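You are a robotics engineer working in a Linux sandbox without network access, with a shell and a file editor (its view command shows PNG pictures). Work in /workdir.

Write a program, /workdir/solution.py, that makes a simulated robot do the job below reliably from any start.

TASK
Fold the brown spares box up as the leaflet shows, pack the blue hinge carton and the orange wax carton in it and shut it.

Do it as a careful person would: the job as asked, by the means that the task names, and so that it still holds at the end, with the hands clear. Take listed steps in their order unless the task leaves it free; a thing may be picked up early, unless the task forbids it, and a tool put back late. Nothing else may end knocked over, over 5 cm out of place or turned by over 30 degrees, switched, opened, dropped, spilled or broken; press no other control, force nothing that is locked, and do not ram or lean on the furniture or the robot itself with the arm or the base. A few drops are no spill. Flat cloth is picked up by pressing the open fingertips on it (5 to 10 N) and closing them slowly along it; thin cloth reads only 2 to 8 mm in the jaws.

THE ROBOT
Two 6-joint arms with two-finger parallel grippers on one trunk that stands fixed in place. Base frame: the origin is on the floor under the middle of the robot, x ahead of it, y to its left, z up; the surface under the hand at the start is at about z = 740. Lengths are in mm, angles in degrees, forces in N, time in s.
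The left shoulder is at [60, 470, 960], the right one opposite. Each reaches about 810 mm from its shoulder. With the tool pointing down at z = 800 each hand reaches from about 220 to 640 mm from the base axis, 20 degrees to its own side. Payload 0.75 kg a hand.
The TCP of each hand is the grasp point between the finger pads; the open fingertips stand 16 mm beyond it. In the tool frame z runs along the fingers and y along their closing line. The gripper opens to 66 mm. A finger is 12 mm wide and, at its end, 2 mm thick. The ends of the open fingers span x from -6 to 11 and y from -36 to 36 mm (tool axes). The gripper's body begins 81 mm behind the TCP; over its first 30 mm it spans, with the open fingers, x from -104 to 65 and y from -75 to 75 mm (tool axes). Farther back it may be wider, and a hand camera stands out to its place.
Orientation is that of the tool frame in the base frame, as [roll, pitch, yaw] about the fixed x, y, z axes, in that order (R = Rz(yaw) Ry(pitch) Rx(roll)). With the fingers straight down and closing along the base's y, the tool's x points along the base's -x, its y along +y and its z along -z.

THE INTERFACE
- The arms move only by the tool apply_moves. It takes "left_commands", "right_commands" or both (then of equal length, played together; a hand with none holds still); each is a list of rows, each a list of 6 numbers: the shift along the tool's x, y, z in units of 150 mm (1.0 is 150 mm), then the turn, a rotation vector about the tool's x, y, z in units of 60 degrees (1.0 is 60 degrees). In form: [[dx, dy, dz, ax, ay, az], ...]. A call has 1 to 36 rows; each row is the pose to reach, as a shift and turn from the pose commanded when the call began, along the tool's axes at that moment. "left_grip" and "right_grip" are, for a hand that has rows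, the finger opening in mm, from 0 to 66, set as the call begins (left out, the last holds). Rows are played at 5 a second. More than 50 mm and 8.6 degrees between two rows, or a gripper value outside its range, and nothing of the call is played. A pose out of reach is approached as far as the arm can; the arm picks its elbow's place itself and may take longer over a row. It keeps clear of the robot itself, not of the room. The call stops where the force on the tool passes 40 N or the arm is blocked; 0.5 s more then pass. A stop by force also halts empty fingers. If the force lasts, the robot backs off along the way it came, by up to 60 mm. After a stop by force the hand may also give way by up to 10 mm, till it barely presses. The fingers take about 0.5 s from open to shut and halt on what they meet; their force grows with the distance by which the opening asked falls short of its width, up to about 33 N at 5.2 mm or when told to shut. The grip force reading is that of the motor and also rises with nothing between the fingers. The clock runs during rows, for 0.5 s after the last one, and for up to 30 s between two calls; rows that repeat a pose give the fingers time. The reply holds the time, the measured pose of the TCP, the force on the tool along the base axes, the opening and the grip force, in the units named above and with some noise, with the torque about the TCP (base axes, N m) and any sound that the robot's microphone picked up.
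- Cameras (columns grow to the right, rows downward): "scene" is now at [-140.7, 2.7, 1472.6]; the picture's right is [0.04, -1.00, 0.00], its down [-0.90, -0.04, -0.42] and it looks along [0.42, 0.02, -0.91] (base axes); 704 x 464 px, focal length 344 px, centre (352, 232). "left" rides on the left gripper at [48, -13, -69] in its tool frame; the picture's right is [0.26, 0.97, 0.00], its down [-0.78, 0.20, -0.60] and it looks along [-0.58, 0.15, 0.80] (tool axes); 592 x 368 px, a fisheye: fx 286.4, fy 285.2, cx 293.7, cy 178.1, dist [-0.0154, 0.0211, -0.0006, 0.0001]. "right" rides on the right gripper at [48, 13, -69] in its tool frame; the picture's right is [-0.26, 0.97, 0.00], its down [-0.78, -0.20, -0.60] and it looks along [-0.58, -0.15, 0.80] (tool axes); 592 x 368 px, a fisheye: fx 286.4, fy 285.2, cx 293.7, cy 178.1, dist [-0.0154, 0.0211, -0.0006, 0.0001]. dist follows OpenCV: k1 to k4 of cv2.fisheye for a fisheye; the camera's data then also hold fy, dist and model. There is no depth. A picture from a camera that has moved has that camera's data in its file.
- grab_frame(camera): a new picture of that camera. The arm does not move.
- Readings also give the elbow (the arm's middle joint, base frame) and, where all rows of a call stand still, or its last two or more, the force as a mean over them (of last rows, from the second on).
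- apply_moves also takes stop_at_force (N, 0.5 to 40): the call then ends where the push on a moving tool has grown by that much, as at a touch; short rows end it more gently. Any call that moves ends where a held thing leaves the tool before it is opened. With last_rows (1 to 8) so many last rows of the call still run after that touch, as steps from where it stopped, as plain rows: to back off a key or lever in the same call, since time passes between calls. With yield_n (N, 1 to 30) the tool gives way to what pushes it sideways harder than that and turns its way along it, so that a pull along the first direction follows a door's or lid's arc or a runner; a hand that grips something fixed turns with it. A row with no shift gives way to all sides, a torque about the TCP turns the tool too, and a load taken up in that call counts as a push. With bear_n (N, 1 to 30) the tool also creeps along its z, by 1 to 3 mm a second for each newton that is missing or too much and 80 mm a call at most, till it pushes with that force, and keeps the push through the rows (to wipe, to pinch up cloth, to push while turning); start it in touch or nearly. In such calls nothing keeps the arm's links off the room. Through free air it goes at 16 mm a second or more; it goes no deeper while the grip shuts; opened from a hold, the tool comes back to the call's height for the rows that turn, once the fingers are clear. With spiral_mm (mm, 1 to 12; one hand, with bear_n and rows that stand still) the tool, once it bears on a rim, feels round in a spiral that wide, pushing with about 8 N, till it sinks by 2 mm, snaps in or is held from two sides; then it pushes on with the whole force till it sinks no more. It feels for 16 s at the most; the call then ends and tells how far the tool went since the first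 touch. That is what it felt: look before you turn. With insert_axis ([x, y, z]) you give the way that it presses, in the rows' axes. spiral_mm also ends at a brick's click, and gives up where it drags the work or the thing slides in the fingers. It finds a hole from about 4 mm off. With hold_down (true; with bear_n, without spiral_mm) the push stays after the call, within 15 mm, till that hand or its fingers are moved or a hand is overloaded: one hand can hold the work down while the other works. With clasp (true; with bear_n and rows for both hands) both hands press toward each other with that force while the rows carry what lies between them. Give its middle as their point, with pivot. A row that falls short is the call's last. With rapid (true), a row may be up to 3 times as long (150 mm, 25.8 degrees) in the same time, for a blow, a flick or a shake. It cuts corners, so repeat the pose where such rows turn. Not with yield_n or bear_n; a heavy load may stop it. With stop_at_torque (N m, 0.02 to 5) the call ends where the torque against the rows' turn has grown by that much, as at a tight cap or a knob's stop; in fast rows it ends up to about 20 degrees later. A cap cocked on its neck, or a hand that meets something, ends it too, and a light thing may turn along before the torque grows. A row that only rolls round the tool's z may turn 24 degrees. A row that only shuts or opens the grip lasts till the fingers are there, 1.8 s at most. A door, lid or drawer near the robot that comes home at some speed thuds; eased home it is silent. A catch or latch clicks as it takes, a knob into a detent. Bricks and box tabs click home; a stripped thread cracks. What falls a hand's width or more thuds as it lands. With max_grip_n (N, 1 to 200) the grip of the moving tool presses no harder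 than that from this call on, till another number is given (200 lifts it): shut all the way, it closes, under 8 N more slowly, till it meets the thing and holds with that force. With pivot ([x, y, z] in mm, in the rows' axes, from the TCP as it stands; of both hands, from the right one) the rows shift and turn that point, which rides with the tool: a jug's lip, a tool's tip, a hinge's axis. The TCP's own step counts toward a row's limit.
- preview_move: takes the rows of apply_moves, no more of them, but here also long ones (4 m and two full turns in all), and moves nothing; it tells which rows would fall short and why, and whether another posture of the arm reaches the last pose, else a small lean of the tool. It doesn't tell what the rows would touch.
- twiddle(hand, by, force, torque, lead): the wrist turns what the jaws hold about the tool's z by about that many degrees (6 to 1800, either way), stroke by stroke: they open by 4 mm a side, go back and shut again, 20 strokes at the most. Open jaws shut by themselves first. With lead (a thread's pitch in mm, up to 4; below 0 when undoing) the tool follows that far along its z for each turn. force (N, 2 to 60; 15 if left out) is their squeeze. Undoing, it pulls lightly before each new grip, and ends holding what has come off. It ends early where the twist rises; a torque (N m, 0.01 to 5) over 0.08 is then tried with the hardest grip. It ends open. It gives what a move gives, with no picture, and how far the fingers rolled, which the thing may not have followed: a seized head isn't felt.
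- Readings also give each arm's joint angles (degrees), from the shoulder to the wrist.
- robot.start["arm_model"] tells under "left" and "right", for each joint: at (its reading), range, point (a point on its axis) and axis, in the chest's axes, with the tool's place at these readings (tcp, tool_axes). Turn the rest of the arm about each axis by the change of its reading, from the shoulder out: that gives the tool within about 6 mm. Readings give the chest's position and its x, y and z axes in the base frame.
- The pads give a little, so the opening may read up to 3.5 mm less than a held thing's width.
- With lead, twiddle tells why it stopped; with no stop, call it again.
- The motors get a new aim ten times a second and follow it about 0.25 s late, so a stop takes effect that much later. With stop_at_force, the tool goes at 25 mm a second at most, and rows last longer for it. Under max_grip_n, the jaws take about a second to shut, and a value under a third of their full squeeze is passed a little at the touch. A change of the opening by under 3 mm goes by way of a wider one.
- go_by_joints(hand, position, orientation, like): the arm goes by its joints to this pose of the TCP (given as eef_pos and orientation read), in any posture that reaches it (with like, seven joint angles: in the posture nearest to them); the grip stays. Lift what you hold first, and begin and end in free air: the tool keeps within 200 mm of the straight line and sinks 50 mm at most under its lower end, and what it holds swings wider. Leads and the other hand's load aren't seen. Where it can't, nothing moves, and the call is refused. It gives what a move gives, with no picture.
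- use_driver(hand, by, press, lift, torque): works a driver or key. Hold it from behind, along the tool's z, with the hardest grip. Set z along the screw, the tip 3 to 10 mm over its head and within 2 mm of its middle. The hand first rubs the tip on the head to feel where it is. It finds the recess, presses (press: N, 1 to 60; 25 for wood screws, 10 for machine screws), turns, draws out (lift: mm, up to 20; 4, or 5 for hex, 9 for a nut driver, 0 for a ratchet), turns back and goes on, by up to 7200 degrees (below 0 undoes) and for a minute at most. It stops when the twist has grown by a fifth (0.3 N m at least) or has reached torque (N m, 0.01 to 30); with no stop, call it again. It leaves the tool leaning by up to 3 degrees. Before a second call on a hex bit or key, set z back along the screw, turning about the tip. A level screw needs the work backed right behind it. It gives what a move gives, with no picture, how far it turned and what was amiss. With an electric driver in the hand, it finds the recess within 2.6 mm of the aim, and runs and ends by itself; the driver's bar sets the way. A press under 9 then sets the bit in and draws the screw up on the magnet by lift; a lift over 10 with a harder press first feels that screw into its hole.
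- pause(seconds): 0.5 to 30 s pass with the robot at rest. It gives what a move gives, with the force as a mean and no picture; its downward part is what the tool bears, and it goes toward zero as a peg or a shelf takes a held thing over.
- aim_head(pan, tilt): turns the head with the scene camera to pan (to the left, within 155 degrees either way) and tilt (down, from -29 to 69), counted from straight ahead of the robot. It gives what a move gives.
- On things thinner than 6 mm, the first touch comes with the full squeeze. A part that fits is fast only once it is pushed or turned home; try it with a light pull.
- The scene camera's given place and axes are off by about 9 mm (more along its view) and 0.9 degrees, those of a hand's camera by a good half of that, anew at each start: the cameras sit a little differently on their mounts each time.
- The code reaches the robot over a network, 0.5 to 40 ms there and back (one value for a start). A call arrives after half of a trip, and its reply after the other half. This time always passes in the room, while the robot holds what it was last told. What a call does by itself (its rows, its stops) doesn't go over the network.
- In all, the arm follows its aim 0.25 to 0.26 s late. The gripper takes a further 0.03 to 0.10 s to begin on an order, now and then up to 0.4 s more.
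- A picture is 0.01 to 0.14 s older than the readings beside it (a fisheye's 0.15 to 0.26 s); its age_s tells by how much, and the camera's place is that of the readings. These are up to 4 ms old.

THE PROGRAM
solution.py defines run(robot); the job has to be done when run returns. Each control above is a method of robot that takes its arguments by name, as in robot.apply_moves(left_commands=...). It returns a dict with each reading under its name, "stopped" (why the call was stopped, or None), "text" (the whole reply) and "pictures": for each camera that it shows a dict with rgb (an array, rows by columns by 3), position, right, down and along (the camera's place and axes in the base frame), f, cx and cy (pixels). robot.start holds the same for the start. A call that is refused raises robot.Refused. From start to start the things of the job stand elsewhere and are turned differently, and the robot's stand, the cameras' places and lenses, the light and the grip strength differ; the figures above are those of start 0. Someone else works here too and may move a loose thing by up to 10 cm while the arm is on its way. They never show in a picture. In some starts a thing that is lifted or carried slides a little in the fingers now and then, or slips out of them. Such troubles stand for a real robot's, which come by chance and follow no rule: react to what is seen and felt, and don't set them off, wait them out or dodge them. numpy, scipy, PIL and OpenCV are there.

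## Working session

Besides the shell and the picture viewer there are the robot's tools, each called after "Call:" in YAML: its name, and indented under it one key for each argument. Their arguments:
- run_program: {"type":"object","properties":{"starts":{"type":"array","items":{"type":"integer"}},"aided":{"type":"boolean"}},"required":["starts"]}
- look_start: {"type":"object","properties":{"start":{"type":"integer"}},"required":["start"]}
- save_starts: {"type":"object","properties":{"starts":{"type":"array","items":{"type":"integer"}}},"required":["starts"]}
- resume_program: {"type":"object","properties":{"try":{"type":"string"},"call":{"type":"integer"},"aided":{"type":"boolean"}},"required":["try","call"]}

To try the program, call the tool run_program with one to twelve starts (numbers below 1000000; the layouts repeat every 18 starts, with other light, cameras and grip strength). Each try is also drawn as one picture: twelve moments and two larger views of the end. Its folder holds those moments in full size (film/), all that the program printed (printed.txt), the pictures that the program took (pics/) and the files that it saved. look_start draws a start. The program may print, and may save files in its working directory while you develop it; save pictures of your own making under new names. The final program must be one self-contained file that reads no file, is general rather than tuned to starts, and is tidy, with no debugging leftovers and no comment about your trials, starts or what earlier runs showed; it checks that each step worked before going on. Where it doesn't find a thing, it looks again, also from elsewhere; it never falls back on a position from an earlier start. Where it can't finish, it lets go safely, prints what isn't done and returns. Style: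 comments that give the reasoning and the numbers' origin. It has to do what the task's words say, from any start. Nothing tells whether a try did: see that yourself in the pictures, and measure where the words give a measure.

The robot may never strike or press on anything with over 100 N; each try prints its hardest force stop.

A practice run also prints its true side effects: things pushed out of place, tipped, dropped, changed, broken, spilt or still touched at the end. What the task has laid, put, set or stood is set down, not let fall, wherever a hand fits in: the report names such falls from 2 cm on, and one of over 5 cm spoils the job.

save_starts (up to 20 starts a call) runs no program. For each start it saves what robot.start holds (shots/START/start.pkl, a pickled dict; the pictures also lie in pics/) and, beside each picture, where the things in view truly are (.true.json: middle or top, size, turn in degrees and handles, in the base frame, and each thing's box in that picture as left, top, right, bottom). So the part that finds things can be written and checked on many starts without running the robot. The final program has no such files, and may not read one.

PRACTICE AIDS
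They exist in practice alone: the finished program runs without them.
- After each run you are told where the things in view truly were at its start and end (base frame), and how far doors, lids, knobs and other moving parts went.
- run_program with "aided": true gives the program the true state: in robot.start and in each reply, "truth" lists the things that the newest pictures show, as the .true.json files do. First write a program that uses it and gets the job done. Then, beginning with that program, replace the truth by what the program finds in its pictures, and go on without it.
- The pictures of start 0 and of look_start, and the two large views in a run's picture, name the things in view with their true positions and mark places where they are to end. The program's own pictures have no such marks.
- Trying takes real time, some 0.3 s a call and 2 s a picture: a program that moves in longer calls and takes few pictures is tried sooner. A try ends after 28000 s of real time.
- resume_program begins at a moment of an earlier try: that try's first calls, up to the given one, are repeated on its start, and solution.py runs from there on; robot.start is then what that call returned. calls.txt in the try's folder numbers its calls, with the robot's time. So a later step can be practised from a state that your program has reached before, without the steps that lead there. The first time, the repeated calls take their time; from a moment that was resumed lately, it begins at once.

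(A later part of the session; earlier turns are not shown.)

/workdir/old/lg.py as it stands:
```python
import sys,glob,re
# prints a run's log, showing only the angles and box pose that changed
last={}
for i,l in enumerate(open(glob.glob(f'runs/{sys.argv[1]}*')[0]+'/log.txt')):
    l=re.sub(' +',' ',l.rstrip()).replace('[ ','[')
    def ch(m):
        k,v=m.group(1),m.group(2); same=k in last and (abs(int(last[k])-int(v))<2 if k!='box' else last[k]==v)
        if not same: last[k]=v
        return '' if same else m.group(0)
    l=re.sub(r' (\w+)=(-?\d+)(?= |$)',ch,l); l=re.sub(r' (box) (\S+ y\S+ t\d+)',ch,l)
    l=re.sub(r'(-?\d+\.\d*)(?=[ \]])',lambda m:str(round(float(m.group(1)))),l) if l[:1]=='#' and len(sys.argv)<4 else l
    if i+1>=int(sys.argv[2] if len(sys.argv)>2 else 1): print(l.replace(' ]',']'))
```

Call:
run_program:
  starts: [23,25,28,29]
  aided: true

```text
start 23: the program ran to its end; ended at 1027 s after 537 calls; force stops 0; side effects: none; picture: runs/082_start23/film.png
truly, at the start (base frame, mm): brown spares box middle [327.0, 47.0, 741.0], turned -65.0 degrees; blue hinge carton middle [432.0, 392.0, 749.0], turned -19.0 degrees; brown spares box inside top [331.0, 49.0, 743.0], turned -65.0 degrees; orange wax carton middle [424.0, -275.0, 749.0], turned 124.0 degrees; brown spares box left back ear middle [357.0, 210.0, 741.0], turned to 0.0 degrees (shut 90.0, open 0.0); brown spares box left lid wing middle [453.0, 240.0, 741.0], turned to 0.0 degrees (shut 90.0, open 0.0); brown spares box left outer wall middle [267.0, 173.0, 741.0], turned to 0.0 degrees (shut 90.0, open 0.0); brown spares box left wall top middle [253.0, 205.0, 741.0], turned to 0.0 degrees (shut 90.0, open 0.0); brown spares box back wall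 middle [416.0, 89.0, 741.0], turned to -0.0 degrees (shut 90.0, open 0.0); brown spares box left inner wall middle [238.0, 236.0, 741.0], turned to 0.0 degrees (shut 90.0, open 0.0); brown spares box lid middle [503.0, 130.0, 741.0], turned to -0.0 degrees (shut 90.0, open 0.0); brown spares box right front ear middle [298.0, -116.0, 741.0], turned to -0.0 degrees (shut 90.0, open 0.0); brown spares box front wall middle [239.0, 5.0, 741.0], turned to 0.0 degrees (shut 90.0, open 0.0); brown spares box right outer wall middle [387.0, -80.0, 741.0], turned to 0.0 degrees (shut 90.0, open 0.0); brown spares box left front ear middle [182.0, 127.0, 741.0], turned to -0.0 degrees (shut 90.0, open 0.0); brown spares box right wall top middle [402.0, -111.0, 741.0], turned to 0.0 degrees (shut 90.0, open 0.0)
truly, at the end (base frame, mm): brown spares box right wall top middle [376.0, -106.0, 804.0], turned to 90.7 degrees (shut 90.0, open 0.0); brown spares box left wall top middle [375.0, 104.0, 805.0], turned to 87.2 degrees (shut 90.0, open 0.0); brown spares box right outer wall middle [376.0, -110.0, 773.0], turned to 89.6 degrees (shut 90.0, open 0.0); brown spares box left outer wall middle [375.0, 107.0, 773.0], turned to 89.6 degrees (shut 90.0, open 0.0); brown spares box right inner wall middle [376.0, -103.0, 773.0], turned to 88.7 degrees (shut 90.0, open 0.0); brown spares box left inner wall middle [375.0, 100.0, 774.0], turned to 92.1 degrees (shut 90.0, open 0.0); brown spares box lid middle [376.0, -1.0, 802.0], turned to 90.8 degrees (shut 90.0, open 0.0); brown spares box front wall middle [309.0, -2.0, 773.0], turned to 89.1 degrees (shut 90.0, open 0.0)
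truly, parts that move: brown spares box left back ear turns from 90 (shut) to 0 (open) degrees: 0 at the start, -76.9 to 143.9 on the way, 89.6 at the end; brown spares box left lid wing turns from 90 (shut) to 0 (open) degrees: 0 at the start, 0 to 163.9 on the way, 89.1 at the end; brown spares box left outer wall turns from 90 (shut) to 0 (open) degrees: 0 at the start, -0.9 to 90.4 on the way, 89.6 at the end; brown spares box left wall top turns from 90 (shut) to 0 (open) degrees: 0 at the start, -1 to 87.6 on the way, 87.2 at the end; brown spares box back wall turns from 90 (shut) to 0 (open) degrees: -0 at the start, -0.3 to 161.8 on the way, 91.2 at the end; brown spares box left inner wall turns from 90 (shut) to 0 (open) degrees: 0 at the start, 0 to 109.9 on the way, 92.1 at the end; brown spares box lid turns from 90 (shut) to 0 (open) degrees: -0 at the start, -13.3 to 90.9 on the way, 90.8 at the end; brown spares box right front ear turns from 90 (shut) to 0 (open) degrees: -0 at the start, -62.6 to 147 on the way, 89.6 at the end
DONE

start 25: the program ran to its end; ended at 1021 s after 545 calls; force stops 0; side effects: none; picture: runs/082_start25/film.png
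truly, at the start (base frame, mm): brown spares box middle [357.0, 13.0, 741.0], turned -123.0 degrees; blue hinge carton middle [319.0, 422.0, 749.0], turned 35.0 degrees; brown spares box inside top [361.0, 11.0, 743.0], turned -123.0 degrees; orange wax carton middle [579.0, -344.0, 749.0], turned -176.0 degrees; brown spares box right outer wall middle [281.0, -104.0, 741.0], turned to 0.0 degrees (shut 90.0, open 0.0); brown spares box right wall top middle [262.0, -133.0, 741.0], turned to 0.0 degrees (shut 90.0, open 0.0); brown spares box right front ear middle [203.0, -47.0, 741.0], turned to -0.0 degrees (shut 90.0, open 0.0); brown spares box right inner wall middle [243.0, -162.0, 741.0], turned to 0.0 degrees (shut 90.0, open 0.0); brown spares box right back ear middle [364.0, -153.0, 741.0], turned to 0.0 degrees (shut 90.0, open 0.0); brown spares box front wall middle [276.0, 67.0, 741.0], turned to 0.0 degrees (shut 90.0, open 0.0); brown spares box back wall middle [439.0, -41.0, 741.0], turned to -0.0 degrees (shut 90.0, open 0.0); brown spares box left front ear middle [350.0, 179.0, 741.0], turned to -0.0 degrees (shut 90.0, open 0.0); brown spares box right lid wing middle [455.0, -195.0, 741.0], turned to 0.0 degrees (shut 90.0, open 0.0); brown spares box left outer wall middle [434.0, 130.0, 741.0], turned to 0.0 degrees (shut 90.0, open 0.0); brown spares box left wall top middle [453.0, 159.0, 741.0], turned to 0.0 degrees (shut 90.0, open 0.0); brown spares box lid middle [520.0, -93.0, 741.0], turned to -0.0 degrees (shut 90.0, open 0.0)
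truly, at the end (base frame, mm): brown spares box left wall top middle [367.0, 106.0, 804.0], turned to 91.0 degrees (shut 90.0, open 0.0); brown spares box right wall top middle [369.0, -105.0, 804.0], turned to 92.1 degrees (shut 90.0, open 0.0); brown spares box left outer wall middle [367.0, 109.0, 773.0], turned to 89.6 degrees (shut 90.0, open 0.0); brown spares box left inner wall middle [367.0, 102.0, 773.0], turned to 88.4 degrees (shut 90.0, open 0.0); brown spares box left lid wing middle [367.0, 96.0, 779.0], turned to 94.0 degrees (shut 90.0, open 0.0); brown spares box right outer wall middle [369.0, -108.0, 773.0], turned to 89.6 degrees (shut 90.0, open 0.0); brown spares box right lid wing middle [369.0, -97.0, 779.0], turned to 89.0 degrees (shut 90.0, open 0.0); brown spares box right inner wall middle [369.0, -101.0, 773.0], turned to 87.3 degrees (shut 90.0, open 0.0); brown spares box lid middle [368.0, 1.0, 802.0], turned to 90.8 degrees (shut 90.0, open 0.0); brown spares box front wall middle [301.0, 0.0, 773.0], turned to 89.1 degrees (shut 90.0, open 0.0)
truly, parts that move: brown spares box right outer wall turns from 90 (shut) to 0 (open) degrees: 0 at the start, -3.1 to 90.4 on the way, 89.6 at the end; brown spares box right wall top turns from 90 (shut) to 0 (open) degrees: 0 at the start, -0.9 to 98.8 on the way, 92.1 at the end; brown spares box right front ear turns from 90 (shut) to 0 (open) degrees: -0 at the start, -58.2 to 147 on the way, 89.6 at the end; brown spares box right inner wall turns from 90 (shut) to 0 (open) degrees: 0 at the start, 0 to 109.3 on the way, 87.3 at the end; brown spares box right back ear turns from 90 (shut) to 0 (open) degrees: 0 at the start, -76.8 to 142 on the way, 89.6 at the end; brown spares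 box front wall turns from 90 (shut) to 0 (open) degrees: 0 at the start, -1 to 154.8 on the way, 89.1 at the end; brown spares box back wall turns from 90 (shut) to 0 (open) degrees: -0 at the start, -0.5 to 161.8 on the way, 91.2 at the end; brown spares box left front ear turns from 90 (shut) to 0 (open) degrees: -0 at the start, -58.2 to 147.9 on the way, 89.6 at the end
Trying to pack the blue hinge carton: the blue hinge carton has slid in the jaws
DONE

start 28: the program ran to its end; ended at 1051 s after 555 calls; force stops 0; side effects: none; picture: runs/082_start28/film.png
truly, at the start (base frame, mm): brown spares box middle [300.0, 29.0, 741.0], turned -96.0 degrees; blue hinge carton middle [343.0, 354.0, 749.0], turned 82.0 degrees; brown spares box inside top [304.0, 28.0, 743.0], turned -96.0 degrees; orange wax carton middle [306.0, -318.0, 749.0], turned 164.0 degrees; brown spares box right outer wall middle [284.0, -110.0, 741.0], turned to 0.0 degrees (shut 90.0, open 0.0); brown spares box right back ear middle [381.0, -116.0, 741.0], turned to 0.0 degrees (shut 90.0, open 0.0); brown spares box right wall top middle [281.0, -145.0, 741.0], turned to 0.0 degrees (shut 90.0, open 0.0); brown spares box right inner wall middle [277.0, -179.0, 741.0], turned to 0.0 degrees (shut 90.0, open 0.0); brown spares box left inner wall middle [323.0, 237.0, 741.0], turned to 0.0 degrees (shut 90.0, open 0.0); brown spares box left wall top middle [319.0, 203.0, 741.0], turned to 0.0 degrees (shut 90.0, open 0.0); brown spares box left outer wall middle [315.0, 168.0, 741.0], turned to 0.0 degrees (shut 90.0, open 0.0); brown spares box right front ear middle [189.0, -95.0, 741.0], turned to -0.0 degrees (shut 90.0, open 0.0); brown spares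 box left back ear middle [411.0, 152.0, 741.0], turned to 0.0 degrees (shut 90.0, open 0.0); brown spares box back wall middle [397.0, 18.0, 741.0], turned to -0.0 degrees (shut 90.0, open 0.0); brown spares box right lid wing middle [481.0, -113.0, 741.0], turned to 0.0 degrees (shut 90.0, open 0.0); brown spares box left front ear middle [218.0, 173.0, 741.0], turned to -0.0 degrees (shut 90.0, open 0.0)
truly, at the end (base frame, mm): brown spares box left wall top middle [371.0, 109.0, 804.0], turned to 94.8 degrees (shut 90.0, open 0.0); brown spares box right wall top middle [371.0, -101.0, 805.0], turned to 90.0 degrees (shut 90.0, open 0.0); brown spares box left outer wall middle [371.0, 113.0, 773.0], turned to 89.6 degrees (shut 90.0, open 0.0); brown spares box left lid wing middle [371.0, 101.0, 779.0], turned to 89.0 degrees (shut 90.0, open 0.0); brown spares box left inner wall middle [371.0, 105.0, 773.0], turned to 84.5 degrees (shut 90.0, open 0.0); brown spares box right outer wall middle [371.0, -104.0, 773.0], turned to 89.6 degrees (shut 90.0, open 0.0); brown spares box right inner wall middle [371.0, -97.0, 773.0], turned to 89.4 degrees (shut 90.0, open 0.0); brown spares box right lid wing middle [370.0, -93.0, 779.0], turned to 90.9 degrees (shut 90.0, open 0.0); brown spares box lid middle [371.0, 4.0, 802.0], turned to 90.9 degrees (shut 90.0, open 0.0); brown spares box front wall middle [304.0, 4.0, 773.0], turned to 89.1 degrees (shut 90.0, open 0.0)
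truly, parts that move: brown spares box right outer wall turns from 90 (shut) to 0 (open) degrees: 0 at the start, -2 to 90.4 on the way, 89.6 at the end; brown spares box right back ear turns from 90 (shut) to 0 (open) degrees: 0 at the start, -77 to 146.5 on the way, 89.6 at the end; brown spares box right wall top turns from 90 (shut) to 0 (open) degrees: 0 at the start, -0.8 to 97.6 on the way, 90 at the end; brown spares box right inner wall turns from 90 (shut) to 0 (open) degrees: 0 at the start, 0 to 109.5 on the way, 89.4 at the end; brown spares box left inner wall turns from 90 (shut) to 0 (open) degrees: 0 at the start, 0 to 101.6 on the way, 84.5 at the end; brown spares box left wall top turns from 90 (shut) to 0 (open) degrees: 0 at the start, -0.9 to 97.9 on the way, 94.8 at the end; brown spares box left outer wall turns from 90 (shut) to 0 (open) degrees: 0 at the start, -0.1 to 90.4 on the way, 89.6 at the end; brown spares box right front ear turns from 90 (shut) to 0 (open) degrees: -0 at the start, -62.4 to 146.7 on the way, 89.6 at the end
Trying to move the cartons aside: the orange wax carton is not in the jaws
Trying to shut the lid: the flap fold stands at only 66 degrees
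DONE

start 29: the program ran to its end; ended at 939 s after 520 calls; force stops 8, the hardest at 40 N; side effects: none; picture: runs/082_start29/film.png
truly, at the start (base frame, mm): brown spares box middle [358.0, 20.0, 741.0], turned -63.0 degrees; blue hinge carton middle [368.0, 291.0, 749.0], turned 166.0 degrees; brown spares box inside top [362.0, 22.0, 743.0], turned -63.0 degrees; orange wax carton middle [398.0, -280.0, 749.0], turned 38.0 degrees; brown spares box left back ear middle [382.0, 184.0, 741.0], turned to 0.0 degrees (shut 90.0, open 0.0); brown spares box left lid wing middle [477.0, 217.0, 741.0], turned to 0.0 degrees (shut 90.0, open 0.0); brown spares box left outer wall middle [294.0, 144.0, 741.0], turned to 0.0 degrees (shut 90.0, open 0.0); brown spares box left wall top middle [278.0, 175.0, 741.0], turned to 0.0 degrees (shut 90.0, open 0.0); brown spares box left inner wall middle [262.0, 206.0, 741.0], turned to 0.0 degrees (shut 90.0, open 0.0); brown spares box back wall middle [445.0, 65.0, 741.0], turned to -0.0 degrees (shut 90.0, open 0.0); brown spares box lid middle [531.0, 109.0, 741.0], turned to -0.0 degrees (shut 90.0, open 0.0); brown spares box tuck flap middle [613.0, 152.0, 741.0], turned to -0.0 degrees (shut 90.0, open 0.0); brown spares box left front ear middle [210.0, 95.0, 741.0], turned to -0.0 degrees (shut 90.0, open 0.0); brown spares box front wall middle [271.0, -25.0, 741.0], turned to 0.0 degrees (shut 90.0, open 0.0); brown spares box right front ear middle [334.0, -144.0, 741.0], turned to -0.0 degrees (shut 90.0, open 0.0); brown spares box right lid wing middle [588.0, 3.0, 741.0], turned to 0.0 degrees (shut 90.0, open 0.0)
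truly, at the end (base frame, mm): brown spares box middle [431.0, 8.0, 741.0], turned -87.0 degrees; blue hinge carton middle [324.0, 437.0, 749.0], turned 90.0 degrees; brown spares box inside top [435.0, 9.0, 743.0], turned -87.0 degrees; orange wax carton middle [285.0, -295.0, 749.0], turned 90.0 degrees; brown spares box left inner wall middle [420.0, 217.0, 742.0], turned to 0.3 degrees (shut 90.0, open 0.0); brown spares box left lid wing middle [496.0, 132.0, 871.0], turned to 0.0 degrees (shut 90.0, open 0.0); brown spares box right wall top middle [439.0, -144.0, 789.0], turned to 52.6 degrees (shut 90.0, open 0.0); brown spares box left wall top middle [422.0, 183.0, 742.0], turned to -0.4 degrees (shut 90.0, open 0.0); brown spares box right inner wall middle [438.0, -115.0, 804.0], turned to 61.0 degrees (shut 90.0, open 0.0); brown spares box left front ear middle [389.0, 115.0, 771.0], turned to 82.0 degrees (shut 90.0, open 0.0); brown spares box left outer wall middle [424.0, 148.0, 742.0], turned to 0.1 degrees (shut 90.0, open 0.0); brown spares box right lid wing middle [510.0, -108.0, 871.0], turned to -3.8 degrees (shut 90.0, open 0.0); brown spares box left back ear middle [464.0, 120.0, 773.0], turned to 81.0 degrees (shut 90.0, open 0.0); brown spares box right outer wall middle [438.0, -122.0, 764.0], turned to 44.4 degrees (shut 90.0, open 0.0); brown spares box right front ear middle [401.0, -99.0, 771.0], turned to 87.6 degrees (shut 90.0, open 0.0); brown spares box tuck flap middle [505.0, 12.0, 962.0], turned to -0.0 degrees (shut 90.0, open 0.0)
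truly, parts that move: brown spares box left back ear turns from 90 (shut) to 0 (open) degrees: 0 at the start, -77.3 to 146.7 on the way, 81 at the end; brown spares box left lid wing turns from 90 (shut) to 0 (open) degrees: 0 at the start, 0 to 0.5 on the way, 0 at the end; brown spares box left outer wall turns from 90 (shut) to 0 (open) degrees: 0 at the start, -1.9 to 1.8 on the way, 0.1 at the end; brown spares box left wall top turns from 90 (shut) to 0 (open) degrees: 0 at the start, -0.8 to 0.7 on the way, -0.4 at the end; brown spares box left inner wall turns from 90 (shut) to 0 (open) degrees: 0 at the start, 0 to 1 on the way, 0.3 at the end; brown spares box back wall turns from 90 (shut) to 0 (open) degrees: -0 at the start, -0.4 to 161.9 on the way, 88 at the end; brown spares box lid turns from 90 (shut) to 0 (open) degrees: -0 at the start, -13.5 to 11.9 on the way, 0.2 at the end; brown spares box tuck flap turns from 90 (shut) to 0 (open) degrees: -0 at the start, -0 to -0 on the way, -0 at the end
Trying to lock the right wall: the right outer fold stands at only 50 degrees
Trying to lock the right wall: the right outer fold stands at only 43 degrees
Trying to lock the right wall: the right outer fold stands at only 42 degrees
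Trying to lock the right wall: the right outer fold stands at only 43 degrees
Trying to lock the right wall: the right outer fold stands at only 43 degrees
gave up lock the right wall
```

```bash
cd /workdir && cat lg.py; ls runs/082_start29; grep -n "STEP\|STOP\|PRINT\|NOTE" runs/082_start29/log.txt | cut -c1-170
```

```text
import sys,glob,re
# lg.py RUN [steps a:b] [v]   brief: steps, looks, notes; v: all moves but travel; vv: all
a,b=map(int,sys.argv[2].split(':')) if len(sys.argv)>2 and ':' in sys.argv[2] else (0,99); v=sys.argv[-1].count('v'); st=0
for l in open(sorted(glob.glob(f'runs/{sys.argv[1]}*'))[0]+'/log.txt'):
    l=re.sub(' +',' ',l.rstrip(' |\n')).replace('[ ','[').replace(' ]',']')
    if l.startswith('STEP'): st=int(l.split()[1])
    if not a<=st<b: continue
    if l[0]=='#':
        if v==0 or (v==1 and '~' in l and '|' not in l): continue
        l=re.sub(r'(-?\d+\.\d*)(?=[ \]].*F\[)',lambda m:str(round(float(m.group(1)))),l)
        if v==1: l=re.sub(r' F\[.*?\]','',l); l=re.sub(r'^#\d+ ?','',l)
    print(l)
calls.txt
film
film.png
log.txt
pics
pics.pkl
printed.txt
saved.pkl
solution.py
1:STEP 0 find the blank after call 2 t=2
25:STEP 1 move the cartons aside after call 60 t=104
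56:STEP 2 bring the blank within reach after call 94 t=155
72:STEP 3 start the back wall after call 114 t=186
90:STEP 4 move the cartons aside after call 137 t=221
91:STEP 5 start the front wall after call 137 t=221
110:STEP 6 fold up the front wall after call 161 t=258
124:STEP 7 fold up the back wall after call 179 t=299
157:STEP 8 fold in the left ears after call 217 t=389
183:STEP 9 fold in the right ears after call 258 t=461
210:STEP 10 raise the right wall after call 300 t=538
224:STEP 11 lock the right wall after call 317 t=568
241:PRINT Trying to lock the right wall: the right outer fold stands at only 50 degrees
260:STOP 360 stopped in row 5 (right hand): the force on the tool passed its limit at 40 N (the reading
263:STOP 362 stopped (right hand): the force on the tool passed its limit at 40 N (the readings are fro
278:PRINT Trying to lock the right wall: the right outer fold stands at only 43 degrees
298:STOP 404 stopped in row 5 (right hand): the force on the tool passed its limit at 40 N (the reading
301:STOP 406 stopped (right hand): the force on the tool passed its limit at 40 N (the readings are fro
316:PRINT Trying to lock the right wall: the right outer fold stands at only 42 degrees
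336:STOP 448 stopped in row 5 (right hand): the force on the tool passed its limit at 40 N (the reading
339:STOP 450 stopped (right hand): the force on the tool passed its limit at 40 N (the readings are fro
354:PRINT Trying to lock the right wall: the right outer fold stands at only 43 degrees
374:STOP 492 stopped in row 5 (right hand): the force on the tool passed its limit at 40 N (the reading
377:STOP 494 stopped (right hand): the force on the tool passed its limit at 40 N (the readings are fro
392:PRINT Trying to lock the right wall: the right outer fold stands at only 43 degrees
402:PRINT gave up lock the right wall
```

```bash
cd /workdir && awk '/STEP 10/,0' runs/082_start29/log.txt | head -75 | cut -c1-200
```

```text
STEP 10 raise the right wall after call 300 t=538
#301~hover:3 R[-9 -177 73] e[-0.9  0.1  0.3] F[-7 -5 2] w65.9/0 |
LOOK19 #304 [425.3  -0.    0.4] err [2.9 4.4 0.7] lfe=75/82 rfe=75/82
#305 crank:12 R[-8 -178 2] e[ 0.  -1.  -0.5] F[1 1 20] w65.6/0 |
#306 crank:14 R[-8 -178 3] e[-0.1 -0.8 -0.4] F[-7 -6 20] w59.4/10 |
#307 crank:15 R[-8 -178 3] e[-0.3 -0.4 -0.5] F[-7 -9 22] w58.3/12 | ri=31
#308 crank:18 R[-7 -177 53] e[ 0.6  0.1 -0.2] F[9 8 -5] w65.9/0 | ri=9
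#309~raise_side:9 R[-6 -254 40] e[-0.4 -0.2 -0.4] F[10 6 -6] w65.9/0 |
#310 raise_side:10 R[-5 -237 1] e[ 1.  -3.6 -1.3] F[-11 -10 7] w65.9/0 |
#311 raise_side:12 R[-4 -212 64] e[0.7 4.2 2.4] F[2 -1 -10] w65.9/0 | x=423 ro=18 ri=23 rt=10
#312 raise_side:14 R[-5 -104 86] e[1.2 1.5 1.4] F[-7 -9 2] w65.9/0 | rfe=90 ro=89 ri=16 rt=5 rbe=90
#313 raise_side:17 R[-5 -78 65] e[1.4 6.  4.3] F[3 0 8] w65.9/0 | back=84 ri=24 rt=75
#314 raise_side:19 R[-6 -159 116] e[-0.4  0.9  1.3] F[1 2 -7] w65.9/0 | rfe=87 ro=46 ri=12 rt=36 rbe=81
LOOK20 #317 [427.9   2.1   0.2] err [4.7 5.5 0.1] lfe=75/82 rfe=75/87 ro=45/46 ri=14/12
STEP 11 lock the right wall after call 317 t=568
#318~lock_side:8 R[-6 -160 115] e[-0.3 -0.1  0.4] F[11 8 -3] w28.1/0 |
#319 lock_side:9 R[-7 -153 75] e[-1.2  0.3  0.8] F[0 -1 4] w28.1/0 | ro=48
#320 lock_side:10 R[-5 -87 63] e[ 1.3 -2.2 -0.4] F[-6 -7 6] w28.1/0 | rfe=90 ro=90 ri=22 rbe=90
#321 lock_side:12 R[-4 -110 15] e[ 2.1 -0.8  0.8] F[-4 -9 9] w29.2/3 | back=86 ri=60
#322 lock_side:18 R[-7 -107 19] e[-1.3 -2.1 -5.9] F[12 14 -12] w10.0/9 | tilt=2 ri=109
#323 lock_side:19 R[-5 -107 12] e[ 1.2 -1.5  2.1] F[-5 -6 19] w8.6/15 | tilt=0
#324 lock_side:18 R[-8 -108 17] e[-2.1 -3.3 -8.5] F[3 3 -15] w8.4/14 | x=421 yaw=-1 tilt=2 ri=111
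#325 lock_side:19 R[-5 -108 11] e[ 1.1 -2.   0.9] F[-7 -9 18] w8.4/14 | tilt=0
#326 lock_side:18 R[-8 -108 17] e[-1.6 -3.5 -7.9] F[7 8 -15] w8.4/14 | tilt=2 lo=2
#327 lock_side:19 R[-5 -107 11] e[ 1.1 -1.6  1.3] F[-3 -4 16] w8.4/14 | tilt=0
#328 lock_side:18 R[-7 -108 17] e[-0.9 -2.8 -8. ] F[9 9 -15] w8.4/14 | tilt=2
#329 lock_side:19 R[-5 -107 11] e[ 0.7 -1.8  0.8] F[-2 -3 16] w8.4/14 | tilt=0
#330 lock_side:22 R[-6 -105 20] e[-0.2  0.1 -0. ] F[2 2 -9] w30.8/0 | ro=89 ri=95
#331 lock_side:23 R[-6 -105 90] e[ 0.5  0.5 -0.3] F[2 2 -7] w30.5/0 | rfe=88 ro=51 ri=65 rbe=84
#332~stand_by:7 R[-78 -291 188] e[ 0.9  0.9 -1.6] F[10 3 -2] w65.6/0 |
LOOK21 #335 [426.3  -0.4  -0.5] err [4.5 4.  0. ] lfe=75/82 rbe=90/84 ro=50/51 rt=90/36 ri=90/65
PRINT Trying to lock the right wall: the right outer fold stands at only 50 degrees
BYJ 336 right back_off
#338 back_off:14 R[-74 -290 189] e[0.  0.1 0.1] F[1 0 -1] w65.6/0 |
#339 back_off:15 R[-74 -290 189] e[0.  0.1 0.1] F[0 1 -1] w65.6/0 |
#340~stand_by:7 R[-74 -290 191] e[0.4 0.5 1.4] F[-8 -2 -1] w65.6/0 |
BYJ 340 left back_off
#342 let_go:6 L[-68 63 29] e[0.  0.2 0. ] F[-1 2 -2] w1.9/25 |
#343 let_go:7 L[-102 92 95] e[ 0.8 -1.4 -1. ] F[9 -10 -4] w30.0/0 | yaw=-0 rt=51
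#344~stand_by:7 L[-78 290 189] e[ 0.3 -0.2 -0.7] F[10 -4 -2] w65.9/0 |
LOOK22 #348 [426.6  -0.7  -0.2] err [4.6 3.6 0.3] front=85/91 lfe=75/82 rbe=90/84 ro=50/51 rt=90/51 ri=25/65
#349~stand_by:7 R[-74 -289 192] e[1.7 0.9 2.4] F[-3 1 1] w65.6/0 |
#350~hover:3 L[-102 92 99] e[-1.  -0.4 -0. ] F[-7 8 2] w44.0/0 |
LOOK23 #353 [426.3  -0.2   0.5] err [4.  4.1 0.9] lfe=75/82 rbe=90/84 rt=90/51 ri=25/65
#354 clamp_front:12 L[-67 63 31] e[-0.1  1.  -0.9] F[0 -1 4] w44.0/0 |
#355 clamp_front:13 L[-67 63 30] e[-0.1  1.  -1.8] F[1 0 4] w1.9/25 | x=423
#356 clamp_front:20 L[-67 63 30] e[-0.1  0.8 -1.6] F[-4 3 13] w1.9/25 |
#357~lock_side:8 R[-6 -160 115] e[-0.4  0.4 -0.2] F[-8 -7 2] w27.5/0 |
#358 lock_side:9 R[-5 -154 74] e[ 1.1 -0.6  0.3] F[1 1 5] w27.5/0 |
#359 lock_side:10 R[-1 -89 70] e[ 5.  -4.7  7.3] F[-14 -15 21] w28.6/2 | x=425 y=-1 yaw=2 ro=55 ri=47 rt=70
STOP 360 stopped in row 5 (right hand): the force on the tool passed its limit at 40 N (the reading
BYJ 360 left go_on
BYJ 361 right go_on
STOP 362 stopped (right hand): the force on the tool passed its limit at 40 N (the readings are fro
#363 lock_side:12 R[14 -107 65] e[20.1  2.7 50.9] F[-4 -3 22] w29.4/0 | x=434 y=7 yaw=4 ro=58 ri=66 rt=52
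#364 lock_side:18 R[14 -109 63] e[20.2 -4.4 38.3] F[10 11 -5] w0.0/13 | ro=42 ri=68 rt=54
#365 lock_side:19 R[16 -109 62] e[22.  -3.6 51.9] F[-11 -10 32] w0.0/13 | back=88 ri=58 rt=64
#366 lock_side:18 R[15 -111 63] e[20.6 -5.7 38.5] F[4 4 -6] w0.0/13 | ri=62 rt=58
#367 lock_side:19 R[18 -109 61] e[24.  -3.1 51.2] F[-7 -6 32] w0.0/13 | x=436 yaw=5 ro=40 ri=53 rt=69
#368 lock_side:18 R[16 -113 62] e[21.8 -7.8 37. ] F[0 1 -6] w0.0/13 | yaw=4 ri=63 rt=60
#369 lock_side:19 R[18 -110 61] e[24.  -4.5 51.2] F[-7 -7 31] w0.0/12 | ri=54 rt=68
#370 lock_side:18 R[16 -113 62] e[22.2 -8.3 37.3] F[2 4 -7] w0.0/13 | ri=63 rt=59
#371 lock_side:19 R[18 -111 61] e[24.3 -5.1 50.8] F[-7 -5 31] w0.0/12 | ri=53 rt=70
#372 lock_side:22 R[23 -118 62] e[ 29.4 -13.1  42.1] F[7 4 -3] w29.7/0 | x=438 y=12 yaw=7 ro=42 ri=61 rt=61
#373 lock_side:23 R[12 -115 127] e[18.5 -9.9 37.1] F[2 2 -6] w30.0/0 | x=431 y=4 yaw=3 ro=45 rt=53
#374~stand_by:7 R[-70 -303 212] e[  8.7 -13.4  22.2] F[9 2 0] w65.9/0 |
BYJ 374 right travel
LOOK24 #378 [433.8   7.8   3.3] err [3.  3.8 0. ] lfe=75/82 rbe=90/84 ro=43/45 rt=90/53 ri=90/61
PRINT Trying to lock the right wall: the right outer fold stands at only 43 degrees
BYJ 379 right back_off
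#381 back_off:14 R[-100 -293 195] e[-0.1  0.3  0. ] F[1 0 -1] w65.9/0 |
#382 back_off:15 R[-100 -293 195] e[-0.1  0.3  0. ] F[0 1 -1] w65.9/0 |
#383~stand_by:7 R[-100 -293 191] e[ 0.3 -0.6  1. ] F[0 -1 4] w65.9/0 |
BYJ 383 left back_off
#385 let_go:6 L[-66 62 30] e[ 0.3  0.2 -0. ] F[-1 3 -2] w1.9/25 |
```

```bash
cd /workdir && for r in runs/082_start23 runs/082_start25 runs/082_start28; do echo == $r; grep -E "raise_side:17|lock_side:(1[0-9]|2[0-2])|NOTE" $r/log.txt | sed -E 's/ +/ /g' | cut -c1-150; done
```

```text
== runs/082_start23
#315 raise_side:17 R[-6 -80 63] e[-0. 4.3 1.7] F[-5 -8 6] w66.0/0 | back=84 rt=84 ri=23
#322 lock_side:10 R[-5 -87 62] e[ 0.9 -2.1 -1.4] F[-9 -10 7] w28.0/0 | rfe=90 ro=90 rt=90 ri=22 rbe=90
#323 lock_side:12 R[-2 -109 18] e[4.3 0.2 3.5] F[3 0 10] w29.2/4 | back=86 rt=99 ri=58
#324 lock_side:18 R[-8 -104 21] e[-2. 1.4 -4.3] F[10 12 -12] w17.3/12 | x=423 yaw=-1 tilt=2 lo=1 front=91 rt=77 ri=93
#325 lock_side:19 R[-6 -105 18] e[-0.5 0.8 7.6] F[-5 -3 24] w15.2/14 | tilt=0 front=90 rt=72 ri=100
#326 lock_side:18 R[-7 -107 20] e[-0.8 -2.4 -4.8] F[-1 -2 -12] w8.6/15 | tilt=2 front=91 rt=70 ri=110
NOTE 327 heard click, click
#327 lock_side:19 R[-3 -106 17] e[ 3. -0.9 6.7] F[-8 -10 22] w8.6/15 | x=425 yaw=-0 tilt=0 front=90 rt=80 ri=101
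#328 lock_side:22 R[-4 -108 18] e[ 1.9 -2.8 -2.1] F[-1 -1 -8] w29.6/0 |
#361 raise_side:17 L[-5 78 64] e[ 1.1 -6.1 3.4] F[1 2 6] w66.0/0 | y=-6 lo=90 lt=76 li=25
#368 lock_side:10 L[-6 88 62] e[-0.1 3. -1.3] F[-9 10 7] w28.0/0 | lbe=90 lo=90 li=21 lfe=90
#369 lock_side:12 L[-4 109 15] e[ 2. -0.4 1.5] F[-2 6 10] w29.0/3 | li=59
#370 lock_side:18 L[-9 103 20] e[-2.7 -1.7 -4.7] F[12 -14 -12] w17.0/14 | x=423 y=-4 yaw=1 tilt=2 li=95
#371 lock_side:19 L[-7 105 16] e[-1.1 -0.6 6. ] F[-7 7 22] w12.6/14 | tilt=0 li=106
#372 lock_side:18 L[-8 108 19] e[-2.1 2.9 -6. ] F[0 0 -13] w8.6/15 | li=110
NOTE 373 heard click, click
#373 lock_side:19 L[-5 106 15] e[0.6 0.4 5.3] F[-5 5 23] w8.6/16 | yaw=-0 li=100
#374 lock_side:22 L[-6 107 20] e[ 0.1 2.2 -0.3] F[5 -6 -6] w29.6/0 |
== runs/082_start25
#281 raise_side:17 R[-5 -77 66] e[0.9 6.7 5.1] F[3 0 8] w65.9/0 | ro=90 rt=71 ri=28
#288 lock_side:10 R[-5 -89 65] e[ 1.4 -3.9 1.8] F[-7 -9 10] w27.8/0 | ro=90 rt=76 rfe=90 ri=29 rbe=90
#289 lock_side:12 R[-4 -109 13] e[ 1.5 0.6 -0.6] F[-1 -6 8] w29.7/4 | y=-2 rt=99 ri=59 back=86
#290 lock_side:18 R[-11 -103 19] e[-4.6 1.9 -6.2] F[12 15 -12] w17.3/10 | x=421 y=-5 tilt=3 rt=76 ri=94
#291 lock_side:19 R[-8 -105 12] e[-2.3 0.7 2.4] F[-5 -4 18] w14.6/13 | tilt=0 rt=72 ri=102
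#292 lock_side:18 R[-9 -107 18] e[-3.1 -2. -6.8] F[2 4 -16] w8.6/12 | tilt=3 ri=109
NOTE 293 heard click, click
#293 lock_side:19 R[-6 -106 12] e[-0.4 -1. 1.6] F[-3 -2 18] w8.6/12 | tilt=0 rt=80 ri=100
#294 lock_side:22 R[-7 -107 20] e[-0.6 -1.7 -0.4] F[1 2 -8] w29.7/0 |
#327 raise_side:17 L[-4 76 65] e[ 2.1 -7.5 3.9] F[1 2 7] w65.9/0 | x=422 yaw=-2 lt=76 li=25
#335 lock_side:10 L[-5 86 61] e[ 1.1 1.1 -2.2] F[-8 8 7] w28.1/1 | lfe=90 lo=90 lt=91 li=22 lbe=90
#336 lock_side:12 L[-5 108 13] e[ 1.1 -1.6 -0.5] F[-4 7 6] w31.6/1 | lt=99 li=58
#337 lock_side:18 L[-10 103 20] e[-3.9 -1.6 -4.7] F[11 -14 -13] w16.7/9 | x=420 y=-3 yaw=-1 tilt=2 lt=75 li=96
#338 lock_side:19 L[-8 105 12] e[-2.3 -1. 1.8] F[-7 5 16] w14.6/11 | tilt=0 lt=72 li=102
#339 lock_side:18 L[-9 108 17] e[-2.7 2.9 -7.6] F[3 -4 -15] w8.6/12 | tilt=2 li=110
NOTE 340 heard click, click
#340 lock_side:19 L[-7 106 11] e[-1.1 0.8 0.8] F[-2 1 17] w8.6/12 | tilt=0 lt=80 li=100
#341 lock_side:22 L[-6 104 20] e[ 0.4 -0.8 -0.4] F[0 -1 -8] w29.7/0 |
== runs/082_start28
#306 raise_side:17 R[-4 -78 64] e[1.9 6.3 3. ] F[0 -4 7] w65.6/0 | x=424 rt=82 ri=23 back=85
#313 lock_side:10 R[-5 -87 62] e[ 1.2 -2.4 -1.1] F[-8 -8 7] w28.1/0 | ro=90 rbe=90 rt=91 ri=20 rfe=90
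#314 lock_side:12 R[-5 -109 13] e[ 0.8 0.3 -0.7] F[-2 -5 11] w26.9/18 | y=4 rt=98 ri=63
#315 lock_side:18 R[-10 -103 19] e[-4.4 2.4 -6.2] F[13 16 -14] w17.2/11 | x=423 y=1 yaw=0 tilt=2 rt=75 ri=96
#316 lock_side:19 R[-9 -104 14] e[-2.6 1.4 4.1] F[-7 -5 21] w13.9/12 | tilt=0 rt=71 ri=103
#317 lock_side:18 R[-9 -107 17] e[-2.8 -1.6 -8.2] F[2 3 -15] w8.7/13 | ri=110
NOTE 318 heard click, click
#318 lock_side:19 R[-6 -106 13] e[-0.4 -0.1 2.7] F[-1 2 19] w8.7/13 | x=424 yaw=1 rt=80 ri=100
#319 lock_side:22 R[-6 -106 21] e[ 0.4 -0.7 1.2] F[6 6 -6] w29.8/0 |
#352 raise_side:17 L[-4 77 65] e[ 2.2 -7. 4.3] F[2 1 7] w66.0/0 | x=424 yaw=-0 li=24 lt=77
#359 lock_side:10 L[-5 88 61] e[ 1. 2.9 -1.9] F[-8 9 6] w28.1/0 | li=21 lt=93 lo=90 lbe=90 lfe=90
#360 lock_side:12 L[-4 110 14] e[2.3 0.5 0. ] F[-1 4 15] w27.0/19 | li=62 lt=98
#361 lock_side:18 L[-10 103 19] e[-3.5 -1.7 -5.6] F[11 -14 -14] w14.8/10 | tilt=2 li=102 lt=72
NOTE 362 heard click, click
#362 lock_side:19 L[-7 106 13] e[-1.2 0.5 3. ] F[-8 6 19] w8.7/13 | tilt=0 li=100 lt=80
#363 lock_side:22 L[-7 105 20] e[-0.9 0.1 0.5] F[1 -2 -6] w29.8/0 |
```

```bash
cd /workdir && awk '/def lock_side/,/def locate/' runs/078_start21/solution.py | sed -n 14,32p; for r in runs/078_* runs/077_*; do echo == $r; grep -E "raise_side:17|lock_side:(1[2-9]|2[0-2])|NOTE" $r/log.txt | sed -E 's/ +/ /g; s/ e\[[^]]*\]//; s/lock_side/l/; s/raise_side/r/; s/^#[0-9]+ //' | cut -c1-110; done
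```

```text
                          for height, dip in ((46, 78), (37, 86), (30, 90), (14, 90))], step=6)
        arm.tip = TIP
        for _ in range(5):
            # Rising while the jaws shut eases the tabs over the floor. Opened to the double wall's
            # thickness, the jaws then slide down it and take the tabs home.
            self.move(hand, to(vec(-6, 105 * s, 24)), grip=0, step=3)
            self.move(hand, grip=9.5)
            self.move(hand, to(vec(-6, 105.5 * s, 10), push=-6 * UP), step=3)
            if self.clicks >= 2:
                break
        self.move(hand, grip=30)
        self.lift(hand, 80)
        self.box.update(dict.fromkeys((outer, top, inner, f'{hand} front ear', f'{hand} back ear'), 90))
        self.stand_by(hand)
        if not self.clicks:
            raise Trouble('the tabs have not clicked home')
        # The tabs click a millimetre before they are right down. Fingers laid across the rim level it.
        self.press(hand, -6, 98 * s, 13, height=66, dip=20)
        self.call('pause', seconds=3)
== runs/078_start18
r:17 R[-6 -77 64] F[3 2 7] w65.9/0 | x=429 ro=90 rt=79 ri=23
l:12 R[-6 -108 13] F[-8 -10 9] w28.6/4 | y=13 rt=98 ri=61
l:18 R[-6 -104 17] F[13 16 -14] w8.1/33 | rt=70 ri=110
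l:19 R[-5 -105 25] F[10 10 -5] w12.4/0 | rt=73 ri=106
NOTE 295 heard click, click
l:20 R[-10 -105 4] F[3 5 5] w9.7/1 | rt=84 ri=96
r:17 L[-3 78 64] F[2 1 7] w65.6/0 | x=431 yaw=0 lt=78 li=23
l:12 L[-1 110 17] F[3 1 10] w28.9/4 | y=10 lt=99 li=59
l:18 L[-5 107 20] F[15 -15 -11] w8.4/23 | x=429 yaw=1 lt=70 li=110
l:19 L[-6 107 23] F[7 -7 -3] w10.0/4 |
l:20 L[-5 107 9] F[1 -2 11] w10.5/5 |
l:18 L[-9 110 14] F[2 -3 -17] w8.4/24 | y=14 yaw=2
l:19 L[-4 108 24] F[-2 3 -3] w10.0/3 |
l:20 L[-3 107 9] F[0 -1 10] w10.8/6 | y=12 yaw=2
l:18 L[-7 110 14] F[2 -1 -16] w8.1/30 | x=427 y=14 yaw=2 tilt=2
l:19 L[-3 108 23] F[0 0 -2] w10.5/6 | x=428 y=12 yaw=2
l:20 L[-1 107 12] F[4 -4 12] w10.8/7 | tilt=0
l:18 L[-6 110 14] F[2 -2 -16] w8.4/23 | x=426 yaw=3
l:19 L[-4 108 22] F[6 -5 -10] w9.7/1 | lt=72 li=108
NOTE 349 heard click, click
l:20 L[-5 108 6] F[4 -5 6] w9.7/2 | yaw=2 lt=82 li=99
== runs/078_start20
r:17 R[-5 -78 67] F[2 -1 9] w66.0/0 | ri=28 rt=70
l:12 R[-3 -109 16] F[3 -2 9] w28.8/4 | ri=59 back=86
l:18 R[-4 -106 19] F[14 16 -12] w8.4/15 | ri=109
l:19 R[-4 -105 24] F[13 15 -1] w9.9/3 |
l:20 R[-5 -105 9] F[2 5 10] w10.5/5 |
l:18 R[-10 -108 13] F[3 3 -17] w8.4/24 | y=-3 yaw=-1 lo=1
l:19 R[-4 -107 22] F[8 8 -9] w9.3/2 |
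NOTE 331 heard click, click
l:20 R[-6 -107 5] F[2 1 6] w9.6/2 | ri=98
r:17 L[-4 77 65] F[-1 3 6] w65.7/0 | y=-3 lt=76 li=24
l:12 L[-2 109 16] F[1 1 9] w28.8/3 | lt=99 li=59
l:18 L[-3 106 20] F[14 -15 -13] w8.1/33 | lt=71 li=109
l:19 L[-4 106 23] F[13 -13 -8] w9.6/2 | lt=78 li=102
NOTE 376 heard click, click
l:20 L[-9 106 4] F[3 -4 5] w9.6/2 | lt=85 li=95
== runs/078_start21
r:17 R[-4 -81 64] F[-3 -5 6] w65.8/0 | rt=80 ri=23 back=84
l:12 R[-9 -107 12] F[0 -2 9] w28.6/7 | x=430 y=10 yaw=3 ri=61 front=90 back=86
l:18 R[-10 -104 16] F[13 15 -15] w8.1/32 | ri=110
l:19 R[-7 -104 23] F[1 3 -8] w8.7/13 | y=8 yaw=2
NOTE 299 heard click, click
l:20 R[-12 -105 3] F[2 3 5] w9.8/1 | x=428 ri=98
r:17 L[-5 77 64] F[1 1 7] w66.1/0 | lt=77 li=24
l:12 L[-3 109 14] F[0 5 9] w28.6/4 | y=6 lt=99 li=60
l:18 L[-7 107 18] F[12 -15 -13] w8.4/20 | y=8 yaw=2 lt=70 li=110
l:19 L[-5 107 25] F[5 -5 -2] w9.8/4 |
NOTE 344 heard click, click
l:20 L[-7 108 6] F[6 -5 -7] w9.2/2 | x=427 lt=80 li=100
== runs/078_start27
r:17 R[-5 -76 65] F[-1 -4 7] w65.6/0 | ro=90 back=84 rt=73 ri=27
l:12 R[-2 -110 14] F[-1 -4 8] w28.8/3 | back=86 rt=99 ri=60
l:18 R[-6 -107 18] F[12 14 -13] w8.4/26 | yaw=-1 rt=71 ri=109
l:19 R[-5 -106 23] F[5 5 -1] w10.0/2 | rt=69
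l:20 R[-6 -106 8] F[1 2 10] w10.4/5 |
l:18 R[-9 -108 14] F[4 4 -17] w8.4/24 | x=420 y=-3 yaw=-2 tilt=2 lo=2
l:19 R[-4 -107 23] F[2 2 -9] w9.6/2 | y=-2 yaw=-1 tilt=0 rt=73 ri=107
NOTE 309 heard click, click
l:20 R[-8 -107 4] F[4 5 6] w9.6/1 | rt=82 ri=98
r:17 L[-7 77 64] F[-1 3 5] w66.0/0 | lo=90 li=24 lt=78
l:12 L[-4 109 14] F[1 2 5] w28.8/2 | li=60 lt=99
l:18 L[-6 106 18] F[14 -18 -12] w8.0/32 | li=110 lt=70
l:19 L[-4 106 25] F[12 -12 -4] w8.4/13 |
l:20 L[-5 105 8] F[-5 5 9] w11.2/6 |
l:18 L[-8 108 15] F[4 -3 -16] w8.4/26 | y=1 yaw=0 tilt=2 li=111 lt=69
l:19 L[-5 106 26] F[-3 4 -1] w10.4/6 | li=109
l:20 L[-4 106 10] F[3 -5 10] w10.8/7 | y=-1 tilt=0
l:18 L[-8 109 17] F[4 -5 -16] w8.4/24 | x=418 y=2 tilt=2 li=111
l:19 L[-5 107 25] F[-1 1 -2] w10.0/4 | y=-0 tilt=0
l:20 L[-6 106 9] F[1 -1 10] w10.4/5 | yaw=-0
l:18 L[-9 109 15] F[2 -3 -17] w8.4/25 | y=1 yaw=1 tilt=2
l:19 L[-5 106 25] F[0 0 -1] w10.0/4 | y=-1 tilt=0 li=109
l:20 L[-6 106 8] F[-3 3 9] w10.8/6 | yaw=-0
l:18 L[-9 109 15] F[3 -3 -16] w8.4/24 | y=1 yaw=0 tilt=2 li=110
l:19 L[-4 106 26] F[0 0 -7] w9.2/1 | y=-1 tilt=0 li=109 lt=72
NOTE 366 heard click, click
l:20 L[-7 106 5] F[4 -5 5] w9.6/3 | yaw=-0 li=99 lt=82
== runs/077_start19
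r:17 R[-4 -77 64] F[0 -2 7] w66.0/0 | yaw=2 rt=81 ri=22 back=84
l:12 R[-2 -109 16] F[3 -2 10] w29.2/4 | rt=99 ri=59 back=86
l:18 R[-5 -106 20] F[15 15 -11] w8.2/27 | rt=71 ri=109
l:19 R[-5 -106 23] F[5 4 0] w9.9/2 |
NOTE 326 heard click, click
l:20 R[-10 -107 3] F[3 5 6] w9.5/0 | rt=84 ri=96
r:17 L[-4 79 65] F[-2 6 6] w66.0/0 | x=426 lt=76 li=24
l:12 L[-2 110 15] F[3 2 8] w28.6/3 | lt=99 li=60
l:18 L[-5 107 18] F[13 -15 -14] w8.2/33 | x=425 yaw=1 lt=70 li=110
l:19 L[-5 107 25] F[4 -2 -7] w8.8/14 | lt=79 li=102
NOTE 366 heard click, click
l:20 L[-9 107 4] F[2 -2 6] w9.9/1 | lt=85 li=96
== runs/077_start22
r:17 R[-5 -77 65] F[-4 -7 6] w65.8/0 | ro=90 rt=75 ri=26
l:12 R[-2 -110 16] F[1 -3 9] w28.7/3 | y=-4 rt=99 ri=59 back=86
l:18 R[-5 -106 19] F[13 15 -12] w8.3/21 | rt=70 ri=110
l:19 R[-5 -106 19] F[3 3 0] w10.0/5 |
l:20 R[-6 -106 8] F[-3 -5 11] w10.4/5 |
l:18 R[-9 -108 14] F[4 5 -17] w8.3/25 | x=429 y=-7 yaw=-2 tilt=2 lo=2
l:19 R[-5 -107 25] F[0 0 -2] w9.9/4 |
NOTE 307 heard click, click
l:20 R[-7 -107 5] F[2 2 6] w9.5/2 | y=-5 tilt=0 rt=82 ri=99
r:17 L[-5 76 64] F[0 1 7] w66.0/0 | x=431 lo=90 lt=77 li=23
l:12 L[-2 109 14] F[1 5 10] w28.6/3 | lt=99 li=60
l:18 L[-6 107 18] F[16 -16 -12] w8.5/16 | x=429 yaw=-1 lt=70 li=110
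l:19 L[-5 107 24] F[10 -10 -8] w9.5/2 | lt=74 li=106
NOTE 348 heard click, click
l:20 L[-8 107 5] F[3 -3 7] w9.7/3 | lt=84 li=96
== runs/077_start24
r:17 R[-5 -77 63] F[-6 -9 4] w65.8/0 | rt=80 ri=23 back=84
l:12 R[-3 -110 15] F[-2 -4 7] w28.6/3 | rt=99 ri=60 back=86
l:18 R[-6 -106 19] F[13 15 -12] w8.4/27 | front=90 rt=70 ri=110
l:19 R[-6 -106 19] F[3 3 0] w8.6/13 |
l:20 R[-8 -105 6] F[0 3 8] w10.8/5 |
l:18 R[-9 -108 15] F[7 9 -16] w8.4/24 | y=-7 tilt=3 lo=2
l:19 R[-6 -107 24] F[0 -1 -10] w9.0/4 | x=428 tilt=1 lo=1
NOTE 359 heard click, click
l:20 R[-8 -107 3] F[-3 -3 4] w10.6/2 | y=-5 rt=82 ri=99
r:17 L[-5 78 64] F[-1 5 6] w65.6/0 | y=-7 yaw=-2 lt=80 li=23
l:12 L[-3 110 16] F[3 2 9] w28.8/4 | lt=99 li=59
l:18 L[-5 106 18] F[13 -15 -15] w8.4/27 | lt=71 li=109
l:19 L[-4 106 24] F[3 -3 -8] w8.8/13 | lt=79 li=101
NOTE 399 heard click, click
l:20 L[-10 107 4] F[-5 5 6] w9.9/1 | lt=86 li=95
== runs/077_start26
r:17 R[-7 -78 62] F[-2 -5 6] w66.0/0 | x=419 y=3 yaw=2 rt=83 back=85 ri=23
l:12 R[-3 -109 14] F[-3 -7 7] w29.0/3 | rt=99 ri=60
l:18 R[-7 -107 19] F[15 15 -13] w8.6/21 | tilt=2 rt=69 back=86 ri=111
l:19 R[-5 -106 25] F[7 7 0] w9.9/8 | ri=109
l:20 R[-7 -106 5] F[-2 -1 7] w10.9/4 | yaw=1 tilt=0
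l:18 R[-10 -108 13] F[3 3 -16] w8.6/15 | x=417 y=0 tilt=3 lo=2
l:19 R[-6 -107 22] F[3 2 -3] w9.9/2 | y=2 tilt=1 rt=76 ri=104
NOTE 296 heard click, click
l:20 R[-10 -107 4] F[0 -1 5] w9.6/2 | rt=82 ri=98
r:17 L[-4 78 65] F[-1 4 7] w66.0/0 | li=24 lt=76 lo=90
l:12 L[-3 109 17] F[-2 6 14] w25.7/16 | x=421 y=-1 yaw=-1 li=62
l:18 L[-7 105 22] F[6 -8 -11] w8.6/17 | x=419 y=1 yaw=0 li=110
l:19 L[-7 104 26] F[6 -9 0] w13.2/14 | li=102
l:20 L[-4 104 13] F[-2 2 14] w12.2/11 | li=107
l:18 L[-8 108 16] F[4 -6 -8] w8.2/21 | x=417 y=3 yaw=1 li=111
l:19 L[-3 107 26] F[5 -3 -1] w10.6/7 | li=108
NOTE 341 heard click, click
l:20 L[-9 108 4] F[-2 3 6] w10.2/1 | li=99
```

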